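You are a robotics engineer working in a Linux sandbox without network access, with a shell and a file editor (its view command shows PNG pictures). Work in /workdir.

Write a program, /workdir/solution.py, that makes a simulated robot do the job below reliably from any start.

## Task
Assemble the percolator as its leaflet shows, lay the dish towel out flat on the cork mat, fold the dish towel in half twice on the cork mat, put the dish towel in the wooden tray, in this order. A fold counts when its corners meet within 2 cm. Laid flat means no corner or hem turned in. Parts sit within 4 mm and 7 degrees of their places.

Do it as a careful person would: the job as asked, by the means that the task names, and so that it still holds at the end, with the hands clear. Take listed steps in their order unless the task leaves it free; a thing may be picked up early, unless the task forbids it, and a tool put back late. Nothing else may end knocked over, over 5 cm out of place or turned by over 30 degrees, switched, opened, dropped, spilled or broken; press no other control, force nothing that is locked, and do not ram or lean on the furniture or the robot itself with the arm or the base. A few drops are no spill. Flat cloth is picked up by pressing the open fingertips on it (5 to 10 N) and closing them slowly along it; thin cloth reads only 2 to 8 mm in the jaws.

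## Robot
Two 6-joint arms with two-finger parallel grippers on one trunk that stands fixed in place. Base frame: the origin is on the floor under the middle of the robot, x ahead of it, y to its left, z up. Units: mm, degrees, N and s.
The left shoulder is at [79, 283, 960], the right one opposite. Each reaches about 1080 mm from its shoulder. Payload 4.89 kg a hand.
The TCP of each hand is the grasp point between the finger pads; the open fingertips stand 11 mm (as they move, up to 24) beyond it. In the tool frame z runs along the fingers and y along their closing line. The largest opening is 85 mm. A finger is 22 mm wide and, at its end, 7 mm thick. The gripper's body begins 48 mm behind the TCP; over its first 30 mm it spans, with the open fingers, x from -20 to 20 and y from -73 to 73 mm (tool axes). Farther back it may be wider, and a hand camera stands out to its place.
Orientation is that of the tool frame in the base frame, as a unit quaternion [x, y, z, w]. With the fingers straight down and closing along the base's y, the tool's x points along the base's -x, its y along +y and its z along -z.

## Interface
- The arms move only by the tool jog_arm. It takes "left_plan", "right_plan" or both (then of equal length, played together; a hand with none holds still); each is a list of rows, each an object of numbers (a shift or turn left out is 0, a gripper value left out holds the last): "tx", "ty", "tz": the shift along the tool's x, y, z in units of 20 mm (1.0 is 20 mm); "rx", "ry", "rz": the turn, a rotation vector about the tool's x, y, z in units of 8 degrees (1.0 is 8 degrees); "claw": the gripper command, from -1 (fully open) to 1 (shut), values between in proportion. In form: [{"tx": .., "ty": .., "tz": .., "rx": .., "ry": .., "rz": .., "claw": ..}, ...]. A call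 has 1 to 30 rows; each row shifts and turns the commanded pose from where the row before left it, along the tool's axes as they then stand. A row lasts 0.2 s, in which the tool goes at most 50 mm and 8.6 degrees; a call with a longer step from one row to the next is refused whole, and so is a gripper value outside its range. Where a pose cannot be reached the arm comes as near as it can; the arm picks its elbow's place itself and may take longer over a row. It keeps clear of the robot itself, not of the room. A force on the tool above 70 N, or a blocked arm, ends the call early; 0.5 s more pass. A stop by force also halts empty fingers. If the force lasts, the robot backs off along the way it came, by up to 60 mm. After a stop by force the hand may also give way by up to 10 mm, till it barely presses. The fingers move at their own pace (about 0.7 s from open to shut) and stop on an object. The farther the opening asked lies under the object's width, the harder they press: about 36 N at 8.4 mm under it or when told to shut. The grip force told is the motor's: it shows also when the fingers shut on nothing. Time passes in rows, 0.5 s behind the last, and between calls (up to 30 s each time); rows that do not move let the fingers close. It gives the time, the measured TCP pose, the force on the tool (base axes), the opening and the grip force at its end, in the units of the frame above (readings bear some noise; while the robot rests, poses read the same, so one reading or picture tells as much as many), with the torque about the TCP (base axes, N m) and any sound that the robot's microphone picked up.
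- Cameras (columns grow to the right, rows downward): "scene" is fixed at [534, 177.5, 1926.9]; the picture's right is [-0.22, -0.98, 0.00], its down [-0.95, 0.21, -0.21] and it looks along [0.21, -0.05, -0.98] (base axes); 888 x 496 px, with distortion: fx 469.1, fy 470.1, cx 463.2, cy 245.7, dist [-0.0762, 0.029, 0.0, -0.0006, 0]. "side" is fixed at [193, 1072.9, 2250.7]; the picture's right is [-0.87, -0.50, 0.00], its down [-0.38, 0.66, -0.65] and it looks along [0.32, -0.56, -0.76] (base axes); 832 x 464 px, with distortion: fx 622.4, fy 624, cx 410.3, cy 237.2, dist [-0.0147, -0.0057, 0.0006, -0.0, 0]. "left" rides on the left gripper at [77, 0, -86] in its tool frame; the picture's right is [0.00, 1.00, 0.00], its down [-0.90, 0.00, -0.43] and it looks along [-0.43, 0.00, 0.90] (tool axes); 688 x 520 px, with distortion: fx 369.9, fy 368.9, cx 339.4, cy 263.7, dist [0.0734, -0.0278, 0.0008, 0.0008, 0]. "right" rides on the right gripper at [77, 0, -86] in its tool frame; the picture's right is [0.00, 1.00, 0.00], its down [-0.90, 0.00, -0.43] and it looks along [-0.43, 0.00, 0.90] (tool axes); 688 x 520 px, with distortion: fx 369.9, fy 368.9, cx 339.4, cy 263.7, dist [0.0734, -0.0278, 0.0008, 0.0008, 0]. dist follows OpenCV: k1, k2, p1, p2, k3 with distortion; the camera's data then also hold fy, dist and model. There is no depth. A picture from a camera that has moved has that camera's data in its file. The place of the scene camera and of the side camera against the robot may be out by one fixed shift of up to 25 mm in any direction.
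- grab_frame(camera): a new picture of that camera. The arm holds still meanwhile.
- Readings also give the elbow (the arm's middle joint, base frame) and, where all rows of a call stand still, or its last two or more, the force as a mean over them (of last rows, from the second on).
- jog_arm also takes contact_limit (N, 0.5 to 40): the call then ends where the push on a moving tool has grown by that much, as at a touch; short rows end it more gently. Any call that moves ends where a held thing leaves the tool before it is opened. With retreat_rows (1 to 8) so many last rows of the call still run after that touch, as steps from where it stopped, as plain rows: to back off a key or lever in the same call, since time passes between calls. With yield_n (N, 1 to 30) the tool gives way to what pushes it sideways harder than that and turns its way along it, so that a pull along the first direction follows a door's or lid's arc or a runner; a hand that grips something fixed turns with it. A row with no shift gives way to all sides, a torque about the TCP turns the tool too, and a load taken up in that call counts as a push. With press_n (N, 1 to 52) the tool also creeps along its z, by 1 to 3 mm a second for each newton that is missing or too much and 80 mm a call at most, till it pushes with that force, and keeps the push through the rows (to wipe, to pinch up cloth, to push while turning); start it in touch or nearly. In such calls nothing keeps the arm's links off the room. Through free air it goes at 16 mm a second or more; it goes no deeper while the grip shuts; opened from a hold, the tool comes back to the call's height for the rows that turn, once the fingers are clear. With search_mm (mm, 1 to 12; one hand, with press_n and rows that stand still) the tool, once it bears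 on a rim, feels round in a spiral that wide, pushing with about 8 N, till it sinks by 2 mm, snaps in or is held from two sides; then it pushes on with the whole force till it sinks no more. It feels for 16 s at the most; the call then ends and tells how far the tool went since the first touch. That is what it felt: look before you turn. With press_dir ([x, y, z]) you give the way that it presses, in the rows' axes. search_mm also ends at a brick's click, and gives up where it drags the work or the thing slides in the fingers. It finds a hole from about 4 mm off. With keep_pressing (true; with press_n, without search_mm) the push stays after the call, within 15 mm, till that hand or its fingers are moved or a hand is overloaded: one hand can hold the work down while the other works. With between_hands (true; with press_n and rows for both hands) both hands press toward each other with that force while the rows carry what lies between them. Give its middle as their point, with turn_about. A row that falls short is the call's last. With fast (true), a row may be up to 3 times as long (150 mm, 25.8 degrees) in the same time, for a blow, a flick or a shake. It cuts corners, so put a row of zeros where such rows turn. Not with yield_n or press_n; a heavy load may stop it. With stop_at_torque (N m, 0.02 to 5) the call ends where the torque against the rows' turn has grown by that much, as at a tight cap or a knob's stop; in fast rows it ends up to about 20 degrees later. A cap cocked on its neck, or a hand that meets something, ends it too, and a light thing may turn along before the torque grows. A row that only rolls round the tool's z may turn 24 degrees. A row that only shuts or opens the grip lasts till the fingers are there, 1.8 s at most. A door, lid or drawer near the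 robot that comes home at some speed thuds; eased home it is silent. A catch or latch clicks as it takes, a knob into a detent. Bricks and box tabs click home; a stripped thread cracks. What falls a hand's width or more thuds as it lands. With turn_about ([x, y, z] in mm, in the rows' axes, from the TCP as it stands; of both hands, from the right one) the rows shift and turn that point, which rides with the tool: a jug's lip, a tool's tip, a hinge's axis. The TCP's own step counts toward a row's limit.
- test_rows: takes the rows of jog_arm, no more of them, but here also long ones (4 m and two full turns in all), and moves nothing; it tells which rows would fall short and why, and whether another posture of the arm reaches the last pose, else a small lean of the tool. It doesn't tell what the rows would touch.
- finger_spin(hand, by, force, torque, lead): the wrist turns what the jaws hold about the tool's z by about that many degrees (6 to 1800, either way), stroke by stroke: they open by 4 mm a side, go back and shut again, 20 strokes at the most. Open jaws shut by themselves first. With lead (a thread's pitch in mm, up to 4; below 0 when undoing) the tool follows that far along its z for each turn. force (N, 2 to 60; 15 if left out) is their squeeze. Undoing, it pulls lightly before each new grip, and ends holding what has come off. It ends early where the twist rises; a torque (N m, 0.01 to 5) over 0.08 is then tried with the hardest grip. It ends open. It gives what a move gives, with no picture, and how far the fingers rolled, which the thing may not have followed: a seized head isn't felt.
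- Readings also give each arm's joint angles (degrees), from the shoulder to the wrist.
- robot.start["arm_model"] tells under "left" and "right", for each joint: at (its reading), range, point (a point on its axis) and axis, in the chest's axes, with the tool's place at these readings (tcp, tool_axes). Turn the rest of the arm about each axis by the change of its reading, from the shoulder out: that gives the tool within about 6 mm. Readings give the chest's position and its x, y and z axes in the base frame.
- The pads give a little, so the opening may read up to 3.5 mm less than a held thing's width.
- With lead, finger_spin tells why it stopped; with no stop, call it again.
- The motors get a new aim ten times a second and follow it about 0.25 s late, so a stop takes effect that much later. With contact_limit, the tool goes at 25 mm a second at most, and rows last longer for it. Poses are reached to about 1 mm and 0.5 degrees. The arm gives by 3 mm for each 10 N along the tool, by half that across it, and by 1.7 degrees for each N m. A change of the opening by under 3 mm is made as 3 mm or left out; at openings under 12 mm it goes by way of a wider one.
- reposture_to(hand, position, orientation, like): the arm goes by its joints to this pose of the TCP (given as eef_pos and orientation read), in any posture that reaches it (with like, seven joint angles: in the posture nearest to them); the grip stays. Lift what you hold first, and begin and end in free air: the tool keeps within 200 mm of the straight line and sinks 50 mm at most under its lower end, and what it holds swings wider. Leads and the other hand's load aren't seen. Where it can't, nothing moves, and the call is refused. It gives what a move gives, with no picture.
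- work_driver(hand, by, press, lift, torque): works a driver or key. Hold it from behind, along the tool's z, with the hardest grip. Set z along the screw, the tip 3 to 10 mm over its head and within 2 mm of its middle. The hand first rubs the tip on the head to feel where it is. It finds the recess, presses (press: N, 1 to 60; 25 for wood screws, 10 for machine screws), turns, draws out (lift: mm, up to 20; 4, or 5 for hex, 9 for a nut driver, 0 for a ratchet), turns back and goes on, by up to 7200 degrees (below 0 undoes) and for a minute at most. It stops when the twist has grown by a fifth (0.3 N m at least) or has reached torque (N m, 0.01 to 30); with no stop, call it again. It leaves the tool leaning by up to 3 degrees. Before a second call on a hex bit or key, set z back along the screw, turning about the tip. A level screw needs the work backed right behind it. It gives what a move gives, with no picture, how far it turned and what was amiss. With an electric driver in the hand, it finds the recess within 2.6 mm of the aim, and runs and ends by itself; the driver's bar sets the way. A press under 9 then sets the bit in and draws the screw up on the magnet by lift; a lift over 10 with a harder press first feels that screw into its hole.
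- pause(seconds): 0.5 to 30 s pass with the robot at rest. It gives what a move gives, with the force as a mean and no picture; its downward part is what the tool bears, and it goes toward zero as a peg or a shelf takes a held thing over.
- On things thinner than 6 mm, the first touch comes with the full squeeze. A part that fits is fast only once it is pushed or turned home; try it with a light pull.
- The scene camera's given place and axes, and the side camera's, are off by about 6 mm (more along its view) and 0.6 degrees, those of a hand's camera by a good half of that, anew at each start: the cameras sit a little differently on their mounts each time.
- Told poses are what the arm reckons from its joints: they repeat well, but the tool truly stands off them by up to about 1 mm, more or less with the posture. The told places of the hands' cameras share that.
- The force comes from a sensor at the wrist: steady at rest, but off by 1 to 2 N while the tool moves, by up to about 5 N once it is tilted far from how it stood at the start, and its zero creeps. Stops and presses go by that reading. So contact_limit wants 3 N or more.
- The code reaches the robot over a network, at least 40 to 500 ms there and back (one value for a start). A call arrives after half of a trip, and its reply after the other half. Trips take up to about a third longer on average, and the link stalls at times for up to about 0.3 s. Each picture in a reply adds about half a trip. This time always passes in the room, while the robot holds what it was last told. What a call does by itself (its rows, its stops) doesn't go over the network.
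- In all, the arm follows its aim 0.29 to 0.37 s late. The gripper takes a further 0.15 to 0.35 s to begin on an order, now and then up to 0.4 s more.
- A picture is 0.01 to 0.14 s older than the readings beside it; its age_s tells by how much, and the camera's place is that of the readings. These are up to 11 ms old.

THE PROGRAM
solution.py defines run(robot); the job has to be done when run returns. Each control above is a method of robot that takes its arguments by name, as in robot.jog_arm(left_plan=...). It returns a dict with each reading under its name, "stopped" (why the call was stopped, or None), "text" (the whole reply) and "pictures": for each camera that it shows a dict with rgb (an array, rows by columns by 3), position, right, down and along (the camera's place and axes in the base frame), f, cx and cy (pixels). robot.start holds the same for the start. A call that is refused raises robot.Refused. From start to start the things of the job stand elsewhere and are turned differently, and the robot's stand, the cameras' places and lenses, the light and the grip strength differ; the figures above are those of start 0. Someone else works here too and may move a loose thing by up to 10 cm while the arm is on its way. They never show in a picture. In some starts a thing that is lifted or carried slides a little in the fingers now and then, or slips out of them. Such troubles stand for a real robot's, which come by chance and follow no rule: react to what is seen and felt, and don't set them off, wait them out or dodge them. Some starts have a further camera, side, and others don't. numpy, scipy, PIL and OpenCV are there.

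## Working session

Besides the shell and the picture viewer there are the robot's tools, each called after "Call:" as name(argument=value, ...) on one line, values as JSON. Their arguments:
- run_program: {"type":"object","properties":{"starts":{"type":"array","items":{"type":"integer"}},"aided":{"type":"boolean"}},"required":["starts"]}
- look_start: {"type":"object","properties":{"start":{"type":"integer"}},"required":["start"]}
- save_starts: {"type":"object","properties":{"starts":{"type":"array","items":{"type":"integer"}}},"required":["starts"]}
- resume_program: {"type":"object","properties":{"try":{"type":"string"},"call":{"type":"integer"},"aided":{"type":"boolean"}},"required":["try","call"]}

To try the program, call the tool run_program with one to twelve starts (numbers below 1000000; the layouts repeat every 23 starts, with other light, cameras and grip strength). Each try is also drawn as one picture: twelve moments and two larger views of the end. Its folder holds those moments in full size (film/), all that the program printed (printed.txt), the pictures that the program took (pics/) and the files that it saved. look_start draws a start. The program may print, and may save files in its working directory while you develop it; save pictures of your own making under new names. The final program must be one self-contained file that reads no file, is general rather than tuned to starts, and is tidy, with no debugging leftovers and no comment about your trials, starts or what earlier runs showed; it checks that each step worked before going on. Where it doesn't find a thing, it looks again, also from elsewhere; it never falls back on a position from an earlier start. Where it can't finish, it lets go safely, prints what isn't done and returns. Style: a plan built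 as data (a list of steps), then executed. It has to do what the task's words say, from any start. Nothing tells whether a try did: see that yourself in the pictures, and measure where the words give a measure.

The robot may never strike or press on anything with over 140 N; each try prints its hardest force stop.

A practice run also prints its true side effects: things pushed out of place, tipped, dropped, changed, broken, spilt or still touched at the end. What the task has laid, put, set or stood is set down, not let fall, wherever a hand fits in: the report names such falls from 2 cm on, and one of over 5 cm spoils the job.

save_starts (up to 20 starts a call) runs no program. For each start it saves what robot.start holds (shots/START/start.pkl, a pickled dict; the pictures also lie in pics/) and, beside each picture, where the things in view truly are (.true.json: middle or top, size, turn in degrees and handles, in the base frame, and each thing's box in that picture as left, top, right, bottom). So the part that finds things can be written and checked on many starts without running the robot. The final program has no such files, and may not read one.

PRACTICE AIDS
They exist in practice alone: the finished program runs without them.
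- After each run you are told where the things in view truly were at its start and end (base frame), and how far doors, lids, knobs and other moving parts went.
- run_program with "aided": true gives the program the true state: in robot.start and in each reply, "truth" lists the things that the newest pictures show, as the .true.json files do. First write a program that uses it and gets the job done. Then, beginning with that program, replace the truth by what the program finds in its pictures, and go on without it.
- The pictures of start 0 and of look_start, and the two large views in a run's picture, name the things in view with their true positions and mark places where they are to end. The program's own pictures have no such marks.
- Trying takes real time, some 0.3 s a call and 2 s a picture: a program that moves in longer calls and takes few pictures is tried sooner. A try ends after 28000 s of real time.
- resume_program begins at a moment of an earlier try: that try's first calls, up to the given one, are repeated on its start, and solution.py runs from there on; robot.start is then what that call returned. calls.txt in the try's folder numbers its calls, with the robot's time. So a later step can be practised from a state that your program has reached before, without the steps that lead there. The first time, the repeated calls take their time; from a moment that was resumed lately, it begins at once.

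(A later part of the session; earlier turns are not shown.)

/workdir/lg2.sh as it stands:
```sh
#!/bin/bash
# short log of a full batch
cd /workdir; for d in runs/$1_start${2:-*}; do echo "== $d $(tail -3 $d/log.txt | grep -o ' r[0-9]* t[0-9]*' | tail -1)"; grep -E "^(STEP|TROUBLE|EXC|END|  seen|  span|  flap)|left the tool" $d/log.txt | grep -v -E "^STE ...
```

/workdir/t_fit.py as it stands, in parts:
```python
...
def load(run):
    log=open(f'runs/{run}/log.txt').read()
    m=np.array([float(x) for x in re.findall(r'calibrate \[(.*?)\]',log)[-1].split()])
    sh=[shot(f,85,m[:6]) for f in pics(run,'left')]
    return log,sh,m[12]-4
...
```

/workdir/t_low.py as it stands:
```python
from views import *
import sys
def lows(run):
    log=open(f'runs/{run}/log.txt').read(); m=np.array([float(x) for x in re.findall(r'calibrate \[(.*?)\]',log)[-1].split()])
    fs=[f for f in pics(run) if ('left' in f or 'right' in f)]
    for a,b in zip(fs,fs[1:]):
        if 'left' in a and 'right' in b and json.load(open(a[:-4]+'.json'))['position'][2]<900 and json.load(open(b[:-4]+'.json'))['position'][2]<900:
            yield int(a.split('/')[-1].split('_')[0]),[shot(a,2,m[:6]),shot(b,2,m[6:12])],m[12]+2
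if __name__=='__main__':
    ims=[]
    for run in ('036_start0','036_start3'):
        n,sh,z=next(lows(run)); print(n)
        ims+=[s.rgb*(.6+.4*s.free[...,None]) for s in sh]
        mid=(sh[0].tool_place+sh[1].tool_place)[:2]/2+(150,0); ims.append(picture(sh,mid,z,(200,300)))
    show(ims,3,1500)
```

Call:
run_program(starts=[0,3,12,16], aided=true)

```text
start 0: the program ran to its end; ended at 247 s after 125 calls; force stops 0; side effects: none; picture: runs/037_start0/film.png
truly, at the start (base frame, mm): coffee pot middle [943.0, 353.0, 797.0], turned -134.0 degrees; pump stem middle [707.0, 452.0, 804.0], turned -167.0 degrees; coffee basket middle [647.0, 350.0, 758.0], turned 124.0 degrees; spreader plate middle [749.0, 311.0, 746.0], turned 102.0 degrees; coffee pot lid middle [830.0, 506.0, 759.0], turned 168.0 degrees; dish towel middle [829.0, 22.0, 765.0], its own corners [[726.0, 111.0, 750.0], [790.0, 33.0, 745.0], [949.0, -56.0, 747.0], [806.0, -34.0, 760.0]], 20% lying open; cork mat top [810.0, -10.0, 744.0], turned -90.0 degrees; wooden tray top [790.0, -433.0, 746.0], turned -90.0 degrees
truly, at the end (base frame, mm): coffee pot middle [943.0, 353.0, 797.0], turned -134.0 degrees; pump stem middle [707.0, 452.0, 804.0], turned -167.0 degrees; coffee basket middle [647.0, 350.0, 758.0], turned 124.0 degrees; spreader plate middle [749.0, 311.0, 746.0], turned 102.0 degrees; coffee pot lid middle [830.0, 506.0, 759.0], turned 168.0 degrees; dish towel middle [768.0, -45.0, 745.0], its own corners [[917.0, -253.0, 749.0], [623.0, -249.0, 745.0], [627.0, 165.0, 755.0], [920.0, 156.0, 748.0]], 99% lying open; cork mat top [810.0, -10.0, 744.0], turned -90.0 degrees; wooden tray top [790.0, -433.0, 746.0], turned -90.0 degrees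; wooden tray middle [790.0, -433.0, 757.0], turned -90.0 degrees
Not done: fold the dish towel in half; fold the dish towel in half again; put the dish towel in the wooden tray

start 3: the program ran to its end; ended at 290 s after 128 calls; force stops 0; side effects: none; picture: runs/037_start3/film.png
truly, at the start (base frame, mm): coffee pot middle [936.0, 387.0, 797.0], turned 5.0 degrees; pump stem middle [652.0, 421.0, 804.0], turned -82.0 degrees; coffee basket middle [737.0, 534.0, 758.0], turned 100.0 degrees; spreader plate middle [745.0, 384.0, 746.0], turned -94.0 degrees; coffee pot lid middle [851.0, 510.0, 759.0], turned 159.0 degrees; dish towel middle [794.0, 7.0, 770.0], its own corners [[665.0, 28.0, 749.0], [755.0, -4.0, 745.0], [913.0, 19.0, 745.0], [748.0, 23.0, 808.0]], 15% lying open; cork mat top [810.0, 40.0, 744.0], turned -90.0 degrees; wooden tray top [790.0, -383.0, 746.0], turned -90.0 degrees
truly, at the end (base frame, mm): coffee pot middle [936.0, 387.0, 797.0], turned 5.0 degrees; pump stem middle [652.0, 421.0, 804.0], turned -82.0 degrees; coffee basket middle [737.0, 534.0, 758.0], turned 100.0 degrees; spreader plate middle [745.0, 384.0, 746.0], turned -94.0 degrees; coffee pot lid middle [851.0, 510.0, 759.0], turned 159.0 degrees; dish towel middle [784.0, -383.0, 750.0], its own corners [[679.0, -460.0, 748.0], [694.0, -458.0, 754.0], [694.0, -456.0, 759.0], [680.0, -454.0, 747.0]], 27% lying open; cork mat top [810.0, 40.0, 744.0], turned -90.0 degrees; wooden tray top [790.0, -383.0, 746.0], turned -90.0 degrees; wooden tray middle [790.0, -383.0, 757.0], turned -90.0 degrees
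Not done: lay the dish towel out flat on the cork mat; fold the dish towel in half; fold the dish towel in half again; put the dish towel in the wooden tray

start 12: the program ran to its end; ended at 241 s after 111 calls; force stops 0; side effects: none; picture: runs/037_start12/film.png
truly, at the start (base frame, mm): coffee pot middle [929.0, 339.0, 797.0], turned -35.0 degrees; pump stem middle [627.0, 490.0, 804.0], turned 150.0 degrees; coffee basket middle [677.0, 357.0, 758.0], turned 164.0 degrees; spreader plate middle [771.0, 349.0, 746.0], turned -56.0 degrees; coffee pot lid middle [807.0, 512.0, 759.0], turned -106.0 degrees; dish towel middle [825.0, -29.0, 770.0], its own corners [[702.0, 0.0, 746.0], [800.0, -46.0, 746.0], [954.0, -68.0, 747.0], [772.0, -41.0, 803.0]], 18% lying open; cork mat top [810.0, -10.0, 744.0], turned -90.0 degrees; wooden tray top [790.0, -433.0, 746.0], turned -90.0 degrees
truly, at the end (base frame, mm): coffee pot middle [929.0, 339.0, 797.0], turned -35.0 degrees; pump stem middle [627.0, 490.0, 804.0], turned 150.0 degrees; coffee basket middle [677.0, 357.0, 758.0], turned 164.0 degrees; spreader plate middle [771.0, 349.0, 746.0], turned -56.0 degrees; coffee pot lid middle [807.0, 512.0, 759.0], turned -106.0 degrees; dish towel middle [848.0, -7.0, 750.0], its own corners [[915.0, -247.0, 745.0], [842.0, -34.0, 745.0], [692.0, 194.0, 760.0], [925.0, 58.0, 745.0]], 46% lying open; cork mat top [810.0, -10.0, 744.0], turned -90.0 degrees; wooden tray top [790.0, -433.0, 746.0], turned -90.0 degrees; wooden tray middle [790.0, -433.0, 757.0], turned -90.0 degrees
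Not done: lay the dish towel out flat on the cork mat; fold the dish towel in half; fold the dish towel in half again; put the dish towel in the wooden tray

start 16: the program ran to its end; ended at 278 s after 129 calls; force stops 0; side effects: none; picture: runs/037_start16/film.png
truly, at the start (base frame, mm): coffee pot middle [918.0, 322.0, 797.0], turned 49.0 degrees; pump stem middle [707.0, 497.0, 804.0], turned 74.0 degrees; coffee basket middle [663.0, 364.0, 758.0], turned -157.0 degrees; spreader plate middle [784.0, 392.0, 746.0], turned 170.0 degrees; coffee pot lid middle [843.0, 506.0, 759.0], turned 86.0 degrees; dish towel middle [850.0, -49.0, 766.0], its own corners [[715.0, -16.0, 745.0], [800.0, -64.0, 745.0], [939.0, -98.0, 745.0], [803.0, -1.0, 758.0]], 20% lying open; cork mat top [810.0, -10.0, 744.0], turned -90.0 degrees; wooden tray top [790.0, -433.0, 746.0], turned -90.0 degrees
truly, at the end (base frame, mm): coffee pot middle [918.0, 322.0, 797.0], turned 49.0 degrees; pump stem middle [707.0, 497.0, 804.0], turned 74.0 degrees; coffee basket middle [663.0, 364.0, 758.0], turned -157.0 degrees; spreader plate middle [784.0, 392.0, 746.0], turned 170.0 degrees; coffee pot lid middle [843.0, 506.0, 759.0], turned 86.0 degrees; dish towel middle [785.0, -434.0, 750.0], its own corners [[678.0, -372.0, 748.0], [688.0, -371.0, 753.0], [688.0, -358.0, 749.0], [681.0, -370.0, 749.0]], 27% lying open; cork mat top [810.0, -10.0, 744.0], turned -90.0 degrees; wooden tray top [790.0, -433.0, 746.0], turned -90.0 degrees; wooden tray middle [790.0, -433.0, 757.0], turned -90.0 degrees
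Not done: lay the dish towel out flat on the cork mat; fold the dish towel in half; fold the dish towel in half again; put the dish towel in the wooden tray
```

```bash
cd /workdir && ./lg2.sh 037 '*' 150
```

```text
== runs/037_start0 
#lay 0
 b-20 247x109 s31.0/38 a0.20 [22 13 5 22] sides [101,182,145,166,279,70]
 span 349
 span 445
 flap left [889.2 56.5] [ 656.6 -252. 766.4] []
TROUBLE no corner of a flap lies free
#lay 1
 b87 416x134 s47.9/52 a0.43 [37 30 10 40] sides [123,366,184,380,461,262]
 span 352
 span 397
 span 473
 flap right [ 888.5 -104.2] [657.6 207.4 766.6] [([ 884.5,-106.2]),80,387)]
 b87 387x291 s13.3/19 a0.93 [1 2 2 7] sides [288,388,272,413,502,475]
 b89 412x296 s4.5/7 a1.01 [1 2 2 4] sides [294,414,293,409,509,502]
#fold in half 0
END ['fold in half','fold the dish towel in half again','put the dish towel in the wooden tray']
== runs/037_start12  r1634 t241
#lay 0
 b-21 248x90 s26.5/28 a0.17 [ 0 2 37 18] sides [108,156,192,99,261,64]
 span 302
 span 467
 flap right [869.4 -88.2] [658.4 205.9 765.9] [([865.4,-89.2]),83,361)]
 b-84 298x290 s48.8/56 a0.69 [ 5 7 12 2] sides [287,360,283,200,483,205]
TROUBLE the towel's near hem does not lie open
#lay 1
 b-84 299x291 s48.4/55 a0.69 [ 5 7 12 2] sides [287,360,283,200,483,205]
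 span 432
 span 454
 flap left [872.7 70.5] [ 658. -256.6 765.9] [([868.7,69.5]),67,388)]
 b-67 435x147 s61.3/67 a0.46 [ 6 51 0 41] sides [225,273,270,305,494,124]
TROUBLE the towel's near hem does not lie open
#lay 2
END ['lay ','fold the dish towel in half','fold the dish towel in half again','put the dish towel in the wooden tray']
== runs/037_start16  r1711 t278
#lay 0
 b-7 236x98 s41.6/45 a0.17 [ 1 30 19 18] sides [98,143,168,90,239,64]
 span 361
 span 460
 flap right [ 869.7 -128.6] [655.5 198.8 765.9] [([ 865.7,-124.6]),80,386)]
 b-88 396x285 s17.6/20 a0.91 [2 4 1 0] sides [279,389,253,415,486,478]
 b89 409x294 s5.8/8 a0.99 [1 3 1 2] sides [288,414,295,401,505,497]
#fold in half 0
 b-0 300x209 s1.8/3 a0.52 [3 2 2 1] sides [292,11,296,6,301,287]
#fold in half again 0
 b0 310x210 s3.9/8 a0.54 [3 6 5 1] sides [292,10,296,6,301,287]
 b88 209x152 s2.2/5 a0.26 [5 4 3 5] sides [6,11,11,5,7,6]
#put in the wooden tray 0
 b0 212x146 s2.3/4 a0.26 [2 3 3 2] sides [7,12,11,5,7,5]
 b-1 234x169 s10.9/12 a0.32 [ 1 17 7 10] sides [11,14,14,4,17,8]
TROUBLE the towel does not lie folded in four
#lay 0
END ['lay ','fold the dish towel in half','fold the dish towel in half again','put the dish towel in the wooden tray']
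== runs/037_start3  r1755 t290
#lay 0
 b-13 248x71 s26.5/36 a0.13 [15 2 16 17] sides [96,160,177,102,248,69]
 span 374
 span 461
 flap right [894.5 -71.2] [658.5 246.8 764.5] [([895.5,-72.2]),80,397)]
 b86 401x288 s16.9/25 a0.94 [2 3 6 3] sides [256,393,283,415,506,464]
 b89 412x295 s2.9/6 a1.00 [1 2 2 3] sides [293,413,294,414,514,501]
#fold in half 0
 b1 300x205 s2.2/4 a0.51 [2 1 3 2] sides [292,9,295,7,301,286]
#fold in half again 0
 b0 307x207 s11.0/14 a0.53 [2 5 9 2] sides [293,11,292,7,298,287]
 b-89 208x151 s2.3/4 a0.26 [1 1 1 3] sides [9,4,11,6,13,8]
#put in the wooden tray 0
 b0 211x148 s2.3/4 a0.26 [3 3 2 3] sides [9,3,10,7,12,8]
 b2 236x163 s5.3/8 a0.32 [ 3 1 9 15] sides [16,5,19,6,19,16]
TROUBLE the towel does not lie folded in four
#lay 0
END ['lay ','fold the dish towel in half','fold the dish towel in half again','put the dish towel in the wooden tray']
```

```bash
cd /workdir && cat tv.py; ls runs/037_start3/ runs/037_start3/pics | tail -30; grep -n -E "TOWEL|STEP|TROUBLE" runs/037_start3/log.txt | tail -22 | cut -c1-170; grep -n -E "TOWEL|STEP|TROUBLE" runs/037_start16/log.txt | tail -12 | cut -c1-170
```

```text
from views import *
import sys
run=sys.argv[1]; ims=[]
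for n,sh,mid,z in views(run):
    try: seen=S.LyingTowel(sh,mid,z); c=seen.middle
    except S.Trouble: c=mid
    im=picture(sh,c,z,(200,280)); cv2.putText(im,f'{run[-7:]} {n}',(5,20),0,.7,(255,255,0),2); ims.append(im)
show(ims,min(len(ims),int(sys.argv[2]) if len(sys.argv)>2 else 4),1800)
069_right.json
069_right.png
081_left.json
081_left.png
082_right.json
082_right.png
097_left.json
097_left.png
098_right.json
098_right.png
112_left.json
112_left.png
113_right.json
113_right.png
120_left.json
120_left.png
121_right.json
121_right.png
130_left.json
130_left.png
131_right.json
131_right.png
139_left.json
139_left.png
140_right.json
140_right.png
156_left.json
156_left.png
157_right.json
157_right.png
88:STEP fold the dish towel in half 0
93:TOWEL held [[920,-196,745],[627,-182,745],[633,197,746],[928,184,746]] 0.92 760.0 spread 487
95:TOWEL held [[920,-116,768],[633,-91,770],[622,-82,764],[912,-87,763]] 0.08 972.0 spread 300
97:TOWEL laid [[920,-56,747],[628,-56,746],[619,-55,745],[914,-52,745]] 0.51 764.0 spread 301
102:TOWEL view [[920,-56,747],[628,-56,746],[619,-55,745],[914,-52,745]] 0.52 754.0 spread 301
104:STEP fold the dish towel in half again 0
109:TOWEL slid [[874,-58,747],[581,-56,740],[576,-55,730],[868,-54,745]] 0.52 751.0 spread 298
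111:TOWEL view [[874,-58,747],[581,-56,740],[576,-55,730],[868,-54,745]] 0.52 751.0 spread 298
115:TOWEL held [[873,-58,747],[581,-56,745],[573,-55,745],[867,-54,745]] 0.52 752.0 spread 300
117:TOWEL laid [[878,-58,747],[860,-53,758],[861,-53,766],[872,-54,745]] 0.25 769.0 spread 26
121:TOWEL view [[880,-57,747],[875,-53,753],[872,-53,756],[875,-54,745]] 0.26 760.0 spread 13
123:STEP put the dish towel in the wooden tray 0
129:TOWEL slid [[630,-178,747],[634,-172,753],[634,-170,755],[634,-172,745]] 0.27 759.0 spread 12
131:TOWEL view [[630,-178,747],[634,-172,753],[634,-170,755],[634,-172,745]] 0.27 759.0 spread 12
138:TOWEL slid [[574,-178,738],[576,-172,748],[576,-171,750],[577,-172,736]] 0.27 759.0 spread 14
141:TOWEL held [[571,-178,740],[574,-172,747],[576,-168,763],[574,-171,738]] 0.26 763.0 spread 26
143:TOWEL held [[699,-158,998],[741,-174,1014],[750,-170,1019],[697,-142,994]] 0.08 1019.0 spread 65
145:TOWEL held [[855,-443,1002],[897,-455,1014],[907,-451,1019],[851,-425,997]] 0.07 1019.0 spread 66
147:TOWEL laid [[684,-458,765],[698,-456,766],[710,-453,777],[683,-451,760]] 0.26 777.0 spread 32
151:TOWEL view [[679,-460,748],[694,-458,754],[694,-456,759],[680,-454,747]] 0.27 761.0 spread 19
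153:TROUBLE the towel does not lie folded in four
155:STEP lay the dish towel out flat on the cork mat 0
122:TOWEL view [[870,60,746],[866,57,750],[877,59,748],[866,62,747]] 0.26 769.0 spread 11
124:STEP put the dish towel in the wooden tray 0
130:TOWEL slid [[629,176,746],[631,171,750],[629,183,748],[627,172,747]] 0.27 766.0 spread 12
132:TOWEL view [[629,176,746],[631,171,750],[629,183,748],[627,172,747]] 0.27 766.0 spread 12
139:TOWEL slid [[579,176,728],[575,171,742],[574,183,739],[572,171,735]] 0.27 766.0 spread 15
142:TOWEL held [[572,174,738],[574,171,748],[573,184,742],[571,171,741]] 0.26 766.0 spread 14
144:TOWEL held [[718,173,1009],[734,171,1015],[728,184,1012],[727,172,1014]] 0.07 1016.0 spread 17
146:TOWEL held [[870,-370,1011],[888,-371,1017],[882,-358,1014],[881,-370,1016]] 0.07 1017.0 spread 19
148:TOWEL laid [[679,-376,749],[698,-371,770],[691,-359,763],[686,-373,761]] 0.26 771.0 spread 29
152:TOWEL view [[678,-372,748],[688,-371,753],[688,-358,749],[681,-370,749]] 0.27 769.0 spread 17
154:TROUBLE the towel does not lie folded in four
156:STEP lay the dish towel out flat on the cork mat 0
```

```bash
cd /workdir && cat views.py && python3 tv.py runs/037_start3 4
```

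```text
from dev import *
import re
S.note=lambda *a:None
def views(run,mount=None):
    """all overview pairs of a run after calibration, as (shots, middle, z)"""
    log=open(f'runs/{run}/log.txt').read()
    c=re.findall(r'calibrate \[(.*?)\]',log)
    m=np.array([float(x) for x in c[-1].split()]) if c else np.array([-.2,.3,-.1,-1.4,-3.3,-4.8,0,-.2,-.2,-.9,.8,-2.1,743.8])
    fs=[f for f in pics(run) if ('left' in f or 'right' in f) and not f.split('/')[-1].startswith('000')]
    out=[]
    for a,b in zip(fs,fs[1:]):
        na,nb=int(a.split('/')[-1].split('_')[0]),int(b.split('/')[-1].split('_')[0])
        if 'left' in a and 'right' in b and nb==na+1 and (na>20 or not c):
            ca=json.load(open(a[:-4]+'.json'))
            if ca['along'][2]<-.85 and ca['along'][1]<-.35 and ca['position'][2]>1150:
                sh=[shot(a,85,m[:6]),shot(b,85,m[6:12])]
                out.append((na,sh,(sh[0].tool_place+sh[1].tool_place)[:2]/2+(20,0),m[12]+2))
    return out
def picture(sh,mid,z,half=(200,260)):
    g=S.Grid(mid,*half,1.0); ims=[s.sample(g.points(z)) for s in sh]
    left=(g.xy[...,1]>mid[1])&ims[0][1]|~ims[1][1]
    return np.where(left[...,None],ims[0][0],ims[1][0])[::-1,::-1].copy()Traceback (most recent call last):
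  File "/workdir/tv.py", line 4, in <module>
    for n,sh,mid,z in views(run):
                      ~~~~~^^^^^
  File "/workdir/views.py", line 6, in views
    log=open(f'runs/{run}/log.txt').read()
        ~~~~^^^^^^^^^^^^^^^^^^^^^^^
FileNotFoundError: [Errno 2] No such file or directory: 'runs/runs/037_start3/log.txt'
```

View /workdir/v/m.png

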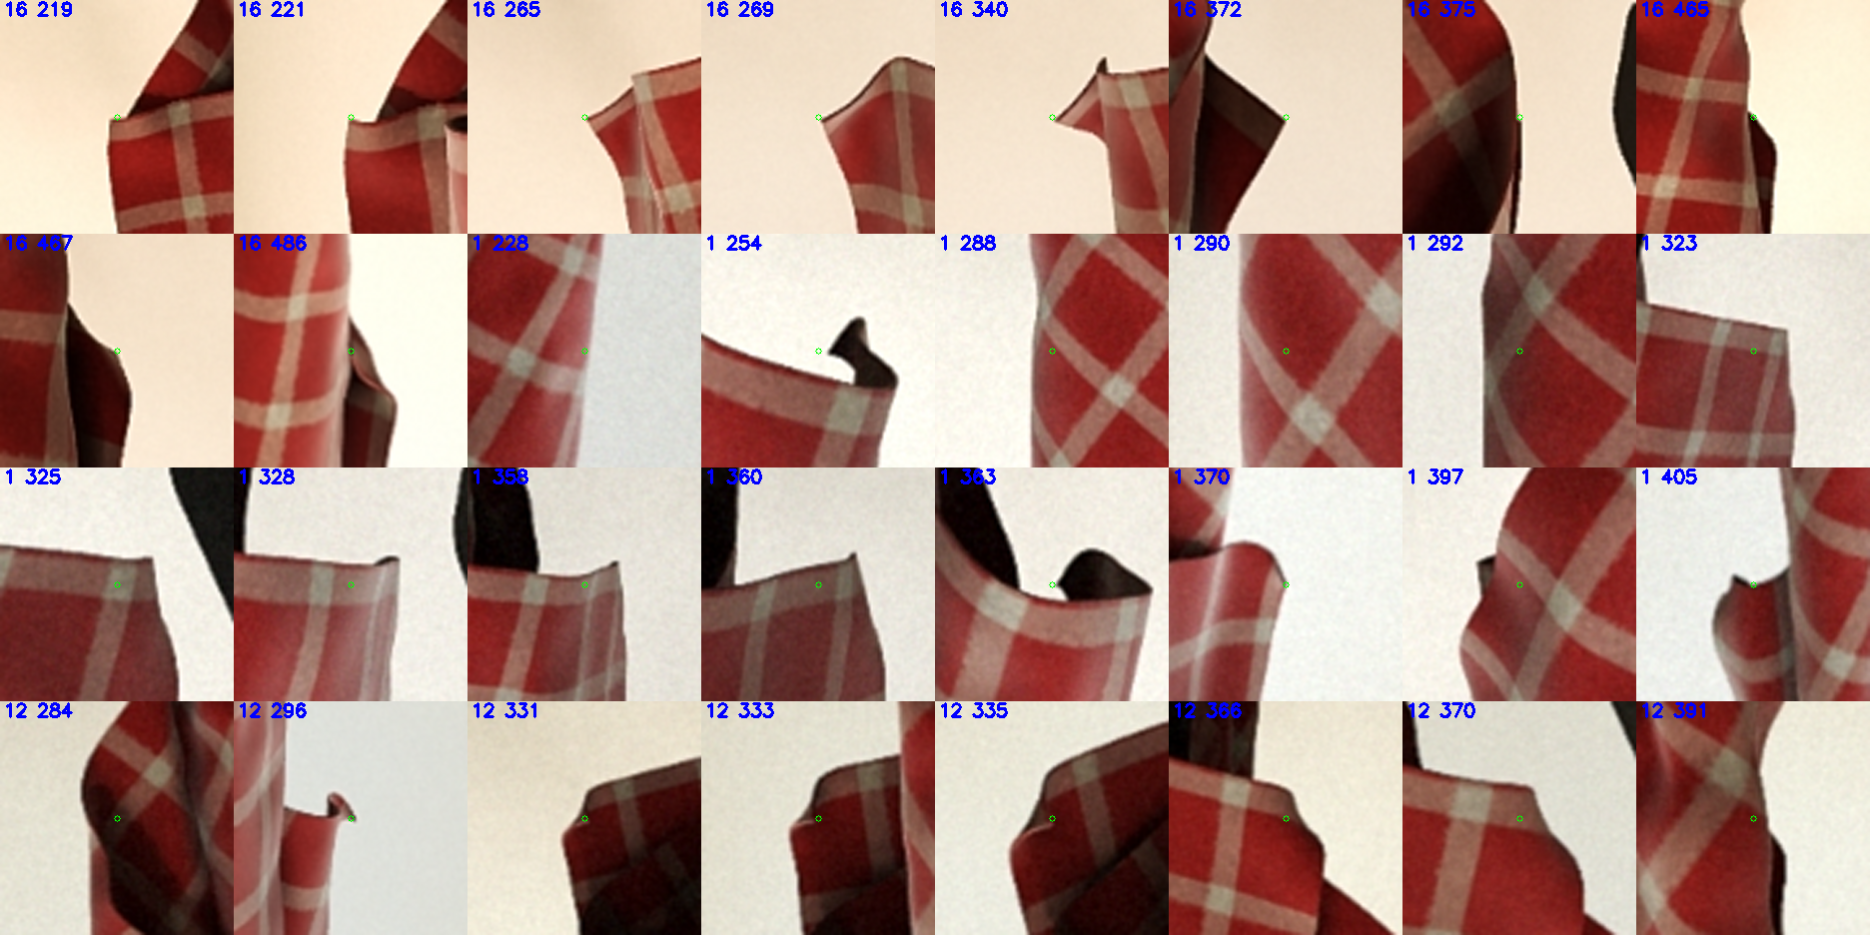

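```bash
cd /workdir && python3 tv.py 037_start3 4
```

```text
(no output)
```

View /workdir/v/m.png

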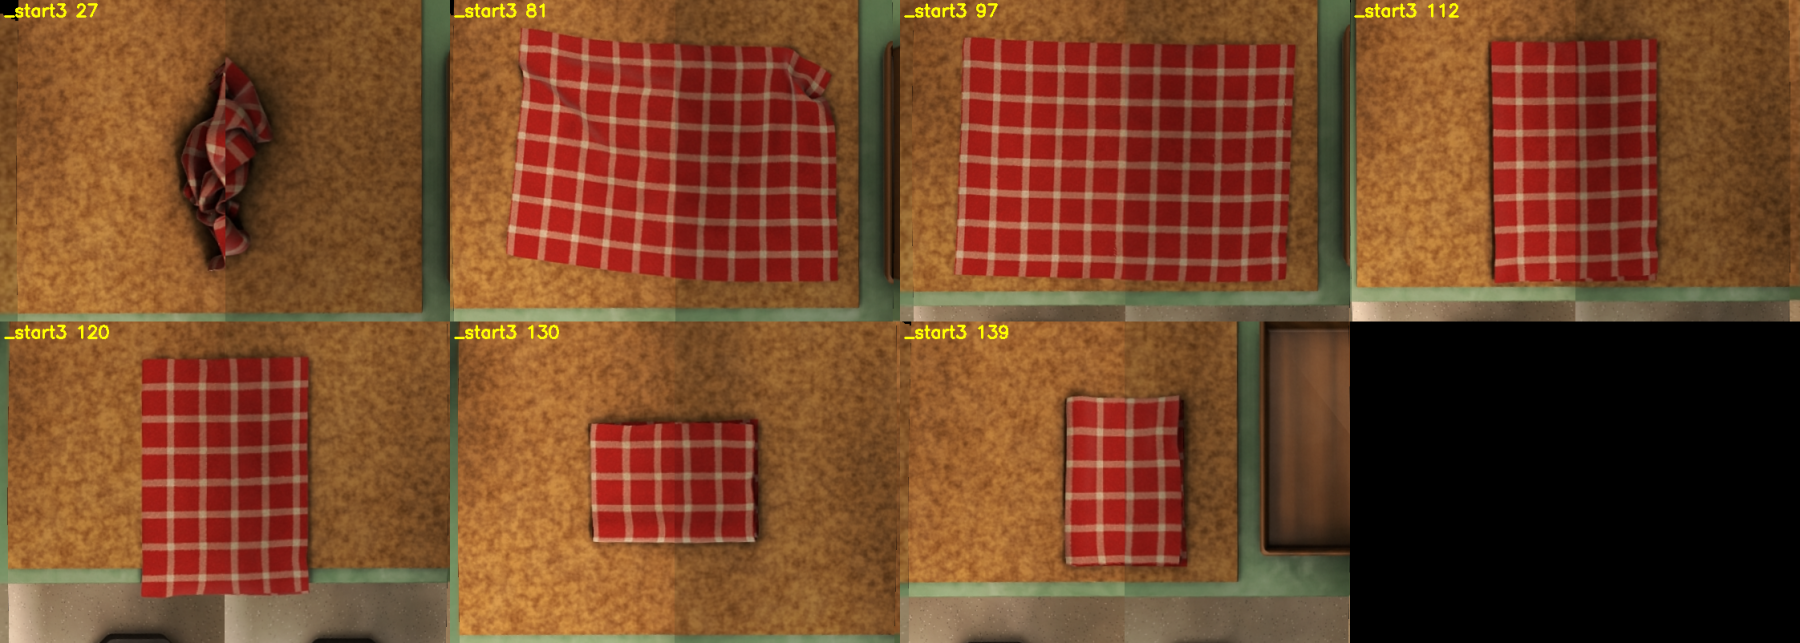

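```bash
cd /workdir && python3 -c "
import cv2,numpy as np,glob
ims=[]
for r in ('037_start3','037_start16'):
    fs=sorted(glob.glob(f'runs/{r}/pics/*.png'))[-2:]
    ims.append(np.hstack([cv2.imread(f) for f in fs]))
cv2.imwrite('v/m.png',np.vstack(ims))
"; sed -n 136,152p runs/037_start3/log.txt | cut -c1-170;  sed -n 137,152p runs/037_start16/log.txt | cut -c1-170
```

```text
 . slide r1590 t259  l[606,434,1044] w84.6 r[607,-101,758] w85.4
 . slide r1598 t260  l[606,434,1044] w84.6 r[605,-102,815] w85.0
TOWEL slid [[574,-178,738],[576,-172,748],[576,-171,750],[577,-172,736]] 0.27 759.0 spread 14
 . grip_faces r1606 t265  l[606,434,1044] w84.6 r[565,-113,746] w64.4
 . grip r1616 t266  l[606,434,1044] w84.6 r[566,-113,747] w3.9
TOWEL held [[571,-178,740],[574,-172,747],[576,-168,763],[574,-171,738]] 0.26 763.0 spread 26
 . stow r1653 t270  l[606,434,1044] w84.6 r[728,-113,1023] w3.9
TOWEL held [[699,-158,998],[741,-174,1014],[750,-170,1019],[697,-142,994]] 0.08 1019.0 spread 65
 . stow r1682 t275  l[606,434,1043] w84.6 r[884,-395,1024] w3.9
TOWEL held [[855,-443,1002],[897,-455,1014],[907,-451,1019],[851,-425,997]] 0.07 1019.0 spread 66
 . stow r1720 t279  l[606,434,1044] w84.6 r[694,-396,781] w3.9
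TOWEL laid [[684,-458,765],[698,-456,766],[710,-453,777],[683,-451,760]] 0.26 777.0 spread 32
 . stow r1731 t281  l[606,434,1044] w84.6 r[694,-396,784] w17.9
 . stow r1741 t283  l[606,434,1043] w84.6 r[663,-396,903] w17.9
 . overview r1748 t287  l[765,-130,1090] w84.6 r[766,-510,1091] w84.6
TOWEL view [[679,-460,748],[694,-458,754],[694,-456,759],[680,-454,747]] 0.27 761.0 spread 19
  seen [ 786. -388.] b2 236x163 stray 5.3/8 area 0.32 blunt [ 3  1  9 15] True sides [16, 5, 19, 6, 19, 16]
 . slide r1534 t247  l[604,383,1045] w85.2 r[604,108,759] w85.6
 . slide r1541 t248  l[604,383,1045] w85.2 r[604,108,815] w85.2
TOWEL slid [[579,176,728],[575,171,742],[574,183,739],[572,171,735]] 0.27 766.0 spread 15
 . grip_faces r1547 t252  l[604,383,1045] w85.2 r[564,120,747] w64.5
 . grip r1557 t254  l[604,383,1045] w85.2 r[564,120,747] w4.3
TOWEL held [[572,174,738],[574,171,748],[573,184,742],[571,171,741]] 0.26 766.0 spread 14
 . stow r1598 t258  l[604,383,1045] w85.2 r[726,120,1024] w4.0
TOWEL held [[718,173,1009],[734,171,1015],[728,184,1012],[727,172,1014]] 0.07 1016.0 spread 17
 . stow r1642 t264  l[604,383,1045] w85.2 r[881,-422,1026] w4.0
TOWEL held [[870,-370,1011],[888,-371,1017],[882,-358,1014],[881,-370,1016]] 0.07 1017.0 spread 19
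 . stow r1679 t268  l[604,383,1045] w85.2 r[694,-422,779] w4.3
TOWEL laid [[679,-376,749],[698,-371,770],[691,-359,763],[686,-373,761]] 0.26 771.0 spread 29
 . stow r1689 t269  l[604,383,1045] w85.2 r[694,-422,781] w18.3
 . stow r1697 t271  l[604,383,1045] w85.2 r[663,-422,902] w18.3
 . overview r1702 t275  l[765,-130,1091] w85.2 r[765,-562,1089] w85.2
TOWEL view [[678,-372,748],[688,-371,753],[688,-358,749],[681,-370,749]] 0.27 769.0 spread 17
```

View /workdir/v/m.png

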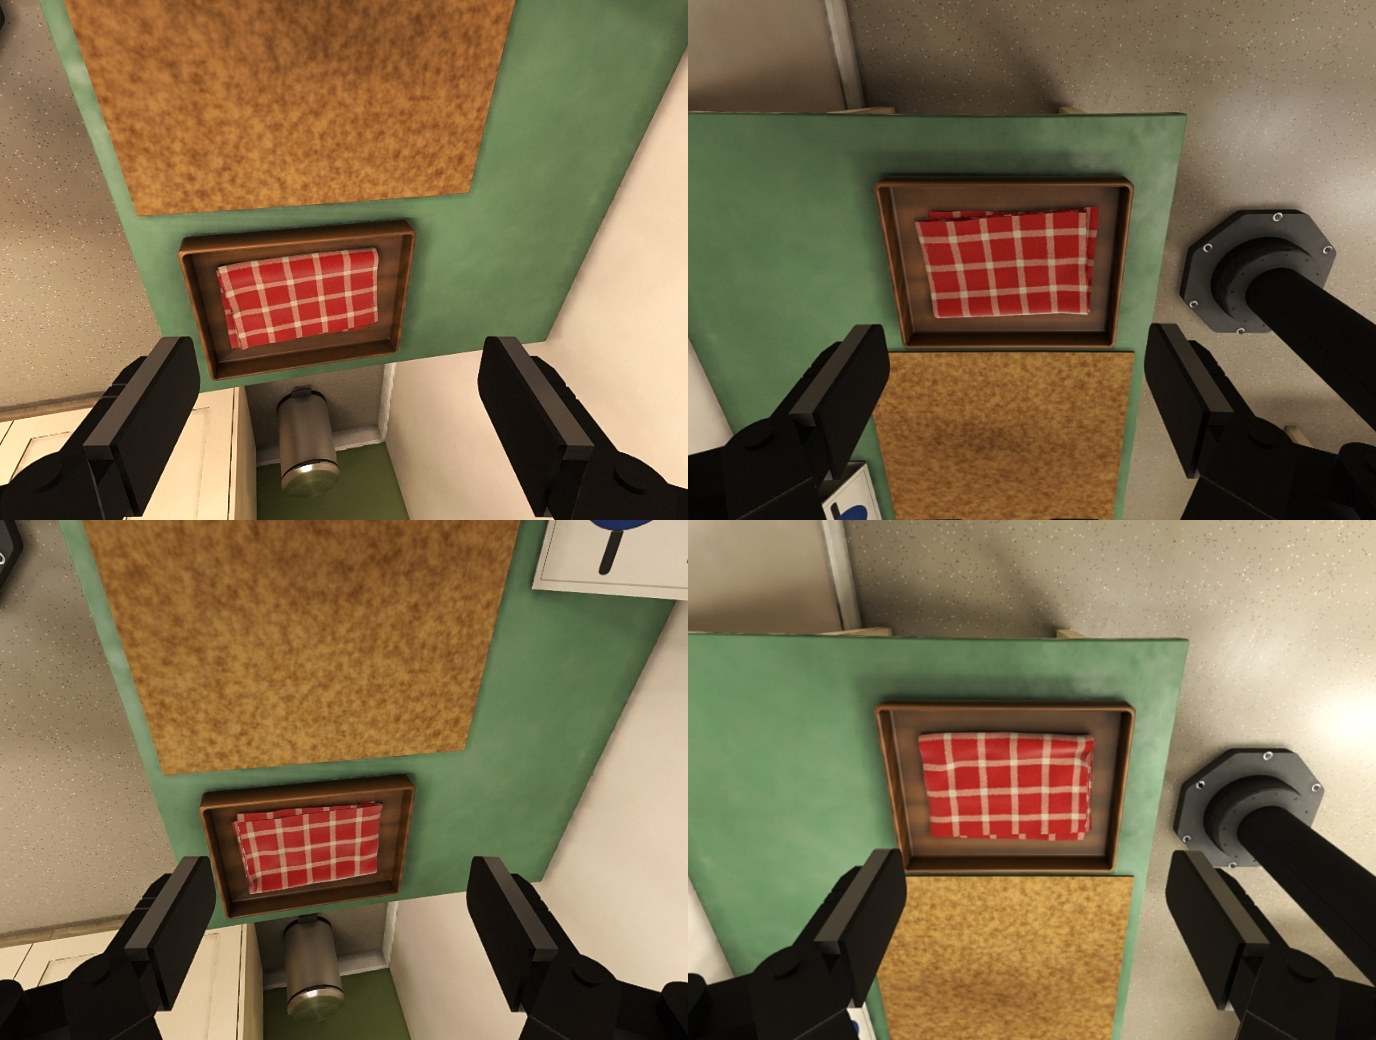

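```bash
cd /workdir && grep -n -E "TOWEL|STEP|TROUBLE|flap|span|left the" runs/037_start0/log.txt | sed -n 1,16p | cut -c1-150; echo; sed -n '/span 467/,/STEP/p' runs/037_start12/log.txt | cut -c1-150;  echo; sed -n '/span 454/,/STEP/p' runs/037_start12/log.txt | cut -c1-150; ls runs/037_start0/pics | grep png | tr '\n' ' '; echo;  ls runs/037_start12/pics | grep png | tr '\n' ' '
```

```text
1:STEP find 0
16:STEP lay the dish towel out flat on the cork mat 0
18:TOWEL view [[726,111,750],[790,33,745],[949,-56,747],[806,-34,760]] 0.2 812.0 spread 279
25:TOWEL held [[717,117,760],[785,25,750],[949,-56,747],[816,-57,745]] 0.2 812.0 spread 290
28:TOWEL held [[810,-69,1481],[802,43,1405],[808,-4,1130],[723,51,1186]] 0.07 1499.0 spread 357
33:TOWEL hanging [[809,-70,1481],[801,43,1405],[808,-4,1130],[725,53,1186]] 0.07 1499.0 spread 357
36:  span 349
40:TOWEL held [[780,-17,1038],[836,-15,1116],[801,-9,1481],[766,31,1294]] 0.09 1508.0 spread 444
45:TOWEL hanging [[776,-20,1038],[836,-20,1116],[802,-9,1481],[769,29,1295]] 0.09 1508.0 spread 444
48:  span 445
51:TOWEL held [[657,-268,766],[725,-169,750],[662,208,751],[815,70,746]] 0.4 811.0 spread 476
53: . take_flap_corner r587 t101  l[830,122,957] w35.7 r[649,-252,776] w1.7
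54:TOWEL flaps [[656,-268,765],[726,-181,750],[669,173,746],[814,60,746]] 0.4 812.0 spread 442
55:  flap left [889.2  56.5] [ 656.6 -252.   766.4] []
56:TROUBLE no corner of a flap lies free
59:STEP lay the dish towel out flat on the cork mat 1

  span 467
 . open_out r558 t99  l[660,205,784] w1.6 r[658,-263,784] w1.6
 . open_out r569 t101  l[652,206,776] w1.6 r[649,-262,775] w1.6
TOWEL held [[653,-277,769],[867,-93,747],[654,219,771],[738,-54,748]] 0.46 788.0 spread 496
 . grip r594 t103  l[652,206,776] w1.6 r[649,-263,776] w34.7
 . take_flap_corner r618 t106  l[651,205,776] w1.6 r[810,-154,957] w34.7
TOWEL flaps [[647,-275,751],[867,-92,747],[654,219,771],[737,-54,747]] 0.47 782.0 spread 494
  flap right [869.4 -88.2] [658.4 205.9 765.9] [(array([865.4, -89.2]), 83, 361)]
 . pinch r647 t109  l[652,206,776] w1.6 r[818,-59,796] w41.7
 . pinch r656 t110  l[652,206,776] w1.6 r[818,-61,771] w41.7
 . pinch r693 t114  l[651,206,776] w1.6 r[818,-60,770] w2.3
TOWEL held [[649,-271,750],[858,-80,747],[654,219,772],[746,-50,746]] 0.45 782.0 spread 491
 . draw_over_edge r749 t119  l[547,112,1084] w1.6 r[554,-182,1082] w2.3
TOWEL hung [[564,-231,817],[573,-173,1015],[548,126,1078],[499,-112,940]] 0.16 1090.0 spread 443
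 . draw_over_edge r799 t124  l[910,109,774] w1.6 r[904,-183,773] w2.3
TOWEL held [[636,-264,750],[921,-226,748],[910,122,768],[762,-109,747]] 0.66 782.0 spread 474
TOWEL laid [[636,-264,750],[921,-226,748],[910,122,768],[762,-109,747]] 0.66 782.0 spread 474
 . release r812 t126  l[910,109,776] w17.6 r[904,-183,776] w18.3
 . release r824 t127  l[948,109,856] w17.6 r[942,-183,855] w18.3
 . overview r830 t131  l[755,73,1090] w84.6 r[755,-182,1091] w85.0
TOWEL view [[635,-264,750],[921,-239,749],[927,121,745],[762,-109,747]] 0.69 765.0 spread 483
  seen [ 768. -101.] b-84 298x290 stray 48.8/56 area 0.69 blunt [ 5  7 12  2] True sides [287, 360, 283, 200, 483, 205]
  near hem (0.0, [(array([ 633.2, -260.9]), 94), (array([ 920.2, -237.9]), 96)])
TROUBLE the towel's near hem does not lie open
 . grip r839 t134  l[755,73,1090] w44.9 r[755,-182,1091] w45.2
STEP lay the dish towel out flat on the cork mat 1

  span 454
 . open_out r1350 t201  l[656,196,785] w2.3 r[660,-257,784] w2.0
 . open_out r1359 t202  l[647,197,776] w2.3 r[651,-257,776] w2.0
TOWEL held [[656,-275,767],[848,-144,748],[644,209,781],[870,75,747]] 0.55 793.0 spread 484
 . grip r1379 t204  l[647,197,776] w35.1 r[651,-256,776] w2.0
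 . take_flap_corner r1404 t207  l[813,135,957] w35.1 r[651,-257,776] w2.0
TOWEL flaps [[656,-275,767],[848,-145,749],[645,215,754],[870,74,747]] 0.56 793.0 spread 490
  flap left [872.7  70.5] [ 658.  -256.6  765.9] [(array([868.7,  69.5]), 67, 388)]
 . pinch r1429 t211  l[820,40,796] w42.5 r[651,-257,776] w2.0
 . pinch r1437 t212  l[820,40,771] w42.5 r[651,-257,776] w2.0
 . pinch r1519 t221  l[820,39,770] w3.9 r[651,-256,776] w2.0
TOWEL held [[656,-274,767],[844,-140,749],[665,229,753],[863,59,747]] 0.53 792.0 spread 503
 . draw_over_edge r1557 t226  l[556,85,1083] w2.0 r[548,-233,1084] w2.0
TOWEL hung [[550,-251,1075],[589,-47,953],[519,175,847],[581,93,1015]] 0.22 1100.0 spread 484
 . draw_over_edge r1598 t231  l[903,85,773] w2.0 r[908,-234,772] w2.0
TOWEL held [[905,-253,762],[829,-40,745],[667,178,760],[907,57,745]] 0.44 794.0 spread 492
TOWEL laid [[905,-253,762],[829,-40,745],[667,178,760],[907,57,745]] 0.44 794.0 spread 492
 . release r1608 t232  l[903,85,776] w17.9 r[907,-234,774] w17.9
 . release r1619 t234  l[941,85,855] w17.9 r[946,-235,854] w17.9
 . overview r1626 t238  l[755,71,1090] w84.6 r[756,-183,1090] w85.0
TOWEL view [[915,-247,745],[842,-34,745],[692,194,760],[925,58,745]] 0.46 767.0 spread 494
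  seen [851.  -6.] b-67 435x147 stray 61.3/67 area 0.46 blunt [ 6 51  0 41] True sides [225, 273, 270, 305, 494, 124]
  near hem (0.0, [(array([ 872.2, -237.9]), 121), (array([ 914.2, -244.9]), 82)])
TROUBLE the towel's near hem does not lie open
 . grip r1634 t241  l[755,71,1090] w44.9 r[756,-183,1089] w45.2
STEP lay the dish towel out flat on the cork mat 2
000_left.png 000_right.png 000_scene.png 000_side.png 002_left.png 003_right.png 006_left.png 007_right.png 010_left.png 011_right.png 013_left.png 014_right.png 017_left.png 018_right.png 020_left.png 021_right.png 024_right.png 026_left.png 027_right.png 039_left.png 041_left.png 044_left.png 054_right.png 056_right.png 059_right.png 065_left.png 066_right.png 070_left.png 075_left.png 076_right.png 086_left.png 088_left.png 090_left.png 099_right.png 102_right.png 104_right.png 112_left.png 115_left.png 117_left.png 123_left.png 124_right.png 127_right.png 138_left.png 139_right.png 153_left.png 154_right.png 
000_left.png 000_right.png 000_scene.png 000_side.png 002_left.png 003_right.png 006_left.png 007_right.png 010_left.png 011_right.png 013_left.png 014_right.png 017_left.png 018_right.png 020_left.png 021_right.png 024_right.png 027_left.png 028_right.png 039_left.png 042_left.png 044_left.png 054_right.png 056_right.png 059_right.png 066_left.png 067_right.png 071_right.png 083_left.png 084_right.png 087_left.png 088_right.png 097_left.png 100_left.png 102_left.png 111_right.png 113_right.png 115_right.png 121_left.png 122_right.png 126_left.png 137_left.png 138_right.png 
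```

```bash
cd /workdir && python3 -c "
import cv2,numpy as np,glob
fs=['037_start0/pics/070_left','037_start0/pics/075_left','037_start12/pics/071_right','037_start12/pics/083_left','037_start12/pics/126_left','037_start12/pics/137_left']
ims=[cv2.putText(cv2.imread(f'runs/{f}.png'),f[4:],(5,20),0,.7,(0,255,255),2) for f in fs]
cv2.imwrite('v/m.png',cv2.resize(np.vstack([np.hstack(ims[0::2]),np.hstack(ims[1::2])]),None,fx=.85,fy=.85,interpolation=cv2.INTER_AREA))
"
```

```text
(no output)
```

View /workdir/v/m.png

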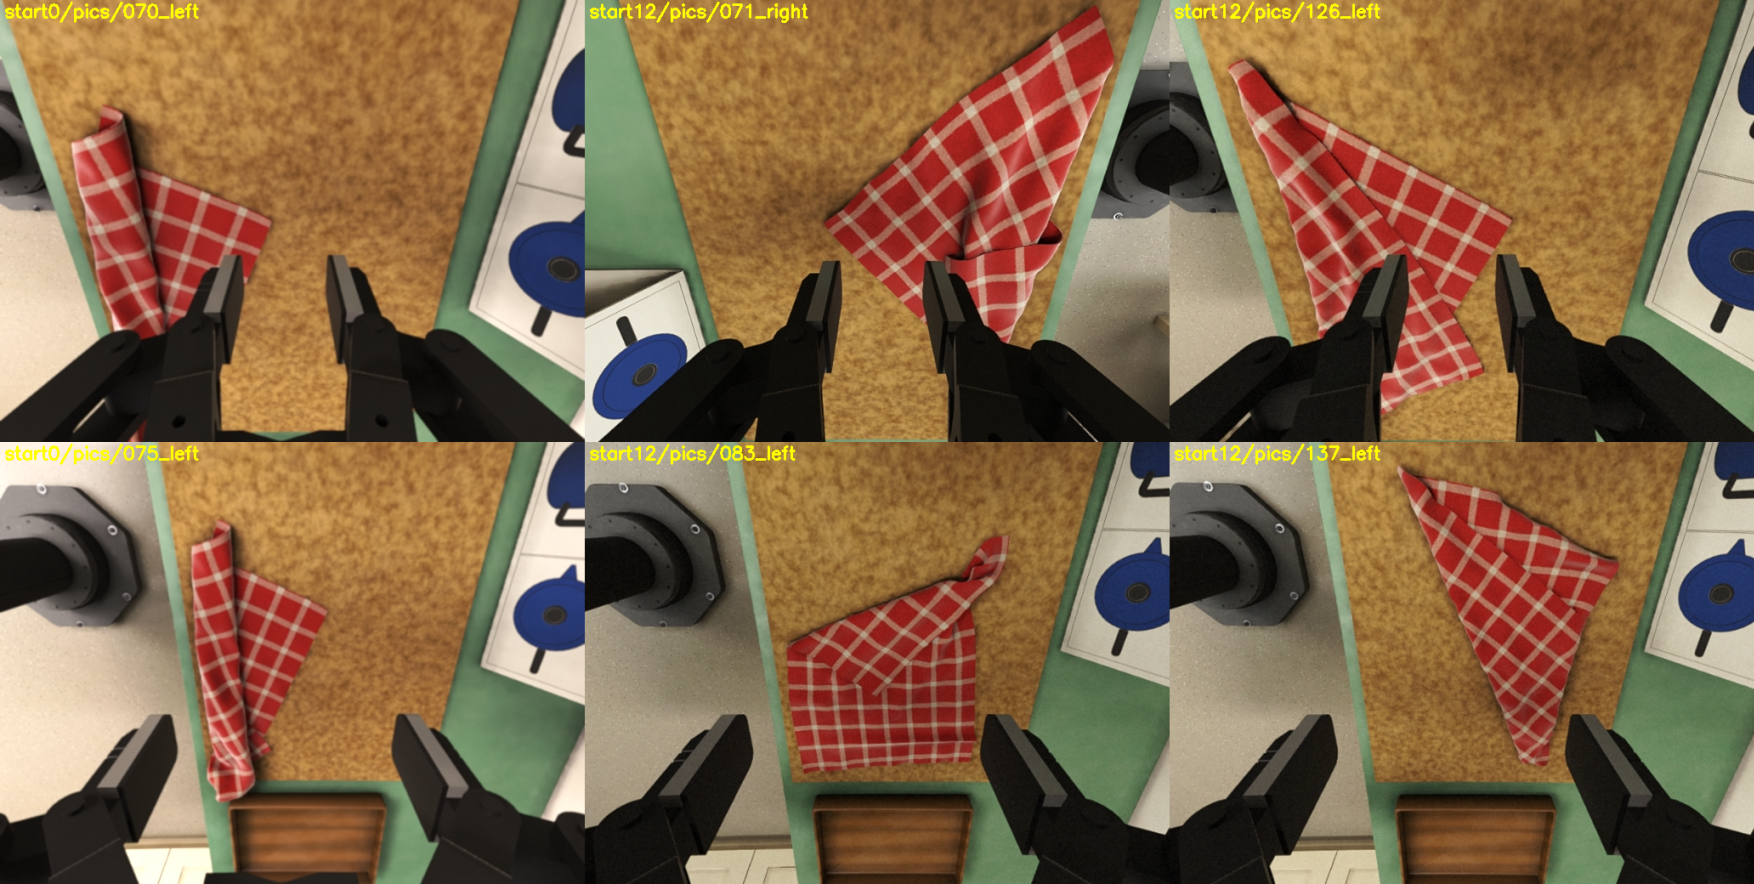

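```bash
cd /workdir && cat t_low2.py | head -40; python3 - <<'E'
import json,glob,numpy as np
for s in range(0,40,2):
    c=json.load(open(glob.glob(f'shots/{s}/**/*scene.json',recursive=True)[0]))
    print(s,np.round(c['position']).astype(int).tolist(),np.round(c['along'],2).tolist(),round(c['f']),end=' | ')
E
```

```text
from t_low import *
import ast
ims=[]
for run in sorted(glob.glob('runs/036_*')):
    run=run[5:]; L=open(f'runs/{run}/log.txt').read().split('\n')
    C=[np.array(ast.literal_eval(L[i-1].split()[2])) for i,l in enumerate(L) if 'flaps are not' in l]
    out=[]
    for (n,sh,z),c in zip(lows(run),C):
        line=(sh[0].tool_place+sh[1].tool_place)/2; g=S.Grid(line+(190,0,0),130,210,1.5)
        e=[S.farthest_cloth(s,g,z) for s in sh]; k=max((0,1),key=lambda k:0 if e[k] is None else e[k][0])
        far=c[np.argsort(-c[:,0])[:2]]
        ok=(far[0][1]>line[1])==(k==0)
        out.append('%d/%d %s%s'%(far[0][0]-line[0],far[1][0]-line[0],'' if ok else 'X','none' if e[k] is None else 'e%d'%min(S.gap(e[k],f) for f in far)))
    print(run[-7:],' | '.join(out))
0 [534, 178, 1927] [0.21, -0.05, -0.98] 469 | 2 [335, -102, 2252] [0.31, 0.14, -0.94] 640 | 4 [528, -59, 1916] [0.22, 0.05, -0.97] 525 | 6 [376, -218, 2219] [0.22, 0.25, -0.94] 572 | 8 [499, 260, 1919] [0.22, -0.01, -0.97] 510 | 10 [522, -145, 1921] [0.22, 0.21, -0.95] 447 | 12 [521, 196, 1922] [0.23, -0.11, -0.97] 639 | 14 [497, -39, 1924] [0.21, 0.03, -0.98] 571 | 16 [544, 10, 1942] [0.15, 0.0, -0.99] 602 | 18 [310, -246, 2207] [0.32, 0.25, -0.91] 640 | 20 [472, -423, 1866] [0.18, 0.32, -0.93] 388 | 22 [605, -209, 1926] [0.05, 0.12, -0.99] 398 | 24 [533, 66, 1900] [0.13, 0.03, -0.99] 450 | 26 [497, -93, 1914] [0.28, 0.14, -0.95] 535 | 28 [519, 90, 1957] [0.19, -0.04, -0.98] 615 | 30 [264, -121, 2223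] [0.35, 0.15, -0.93] 640 | 32 [534, -227, 1918] [0.14, 0.22, -0.97] 399 | 34 [499, -105, 1910] [0.27, 0.12, -0.96] 510 | 36 [532, -249, 1900] [0.13, 0.25, -0.96] 379 | 38 [382, -105, 2246] [0.27, 0.1, -0.96] 640 | 
```

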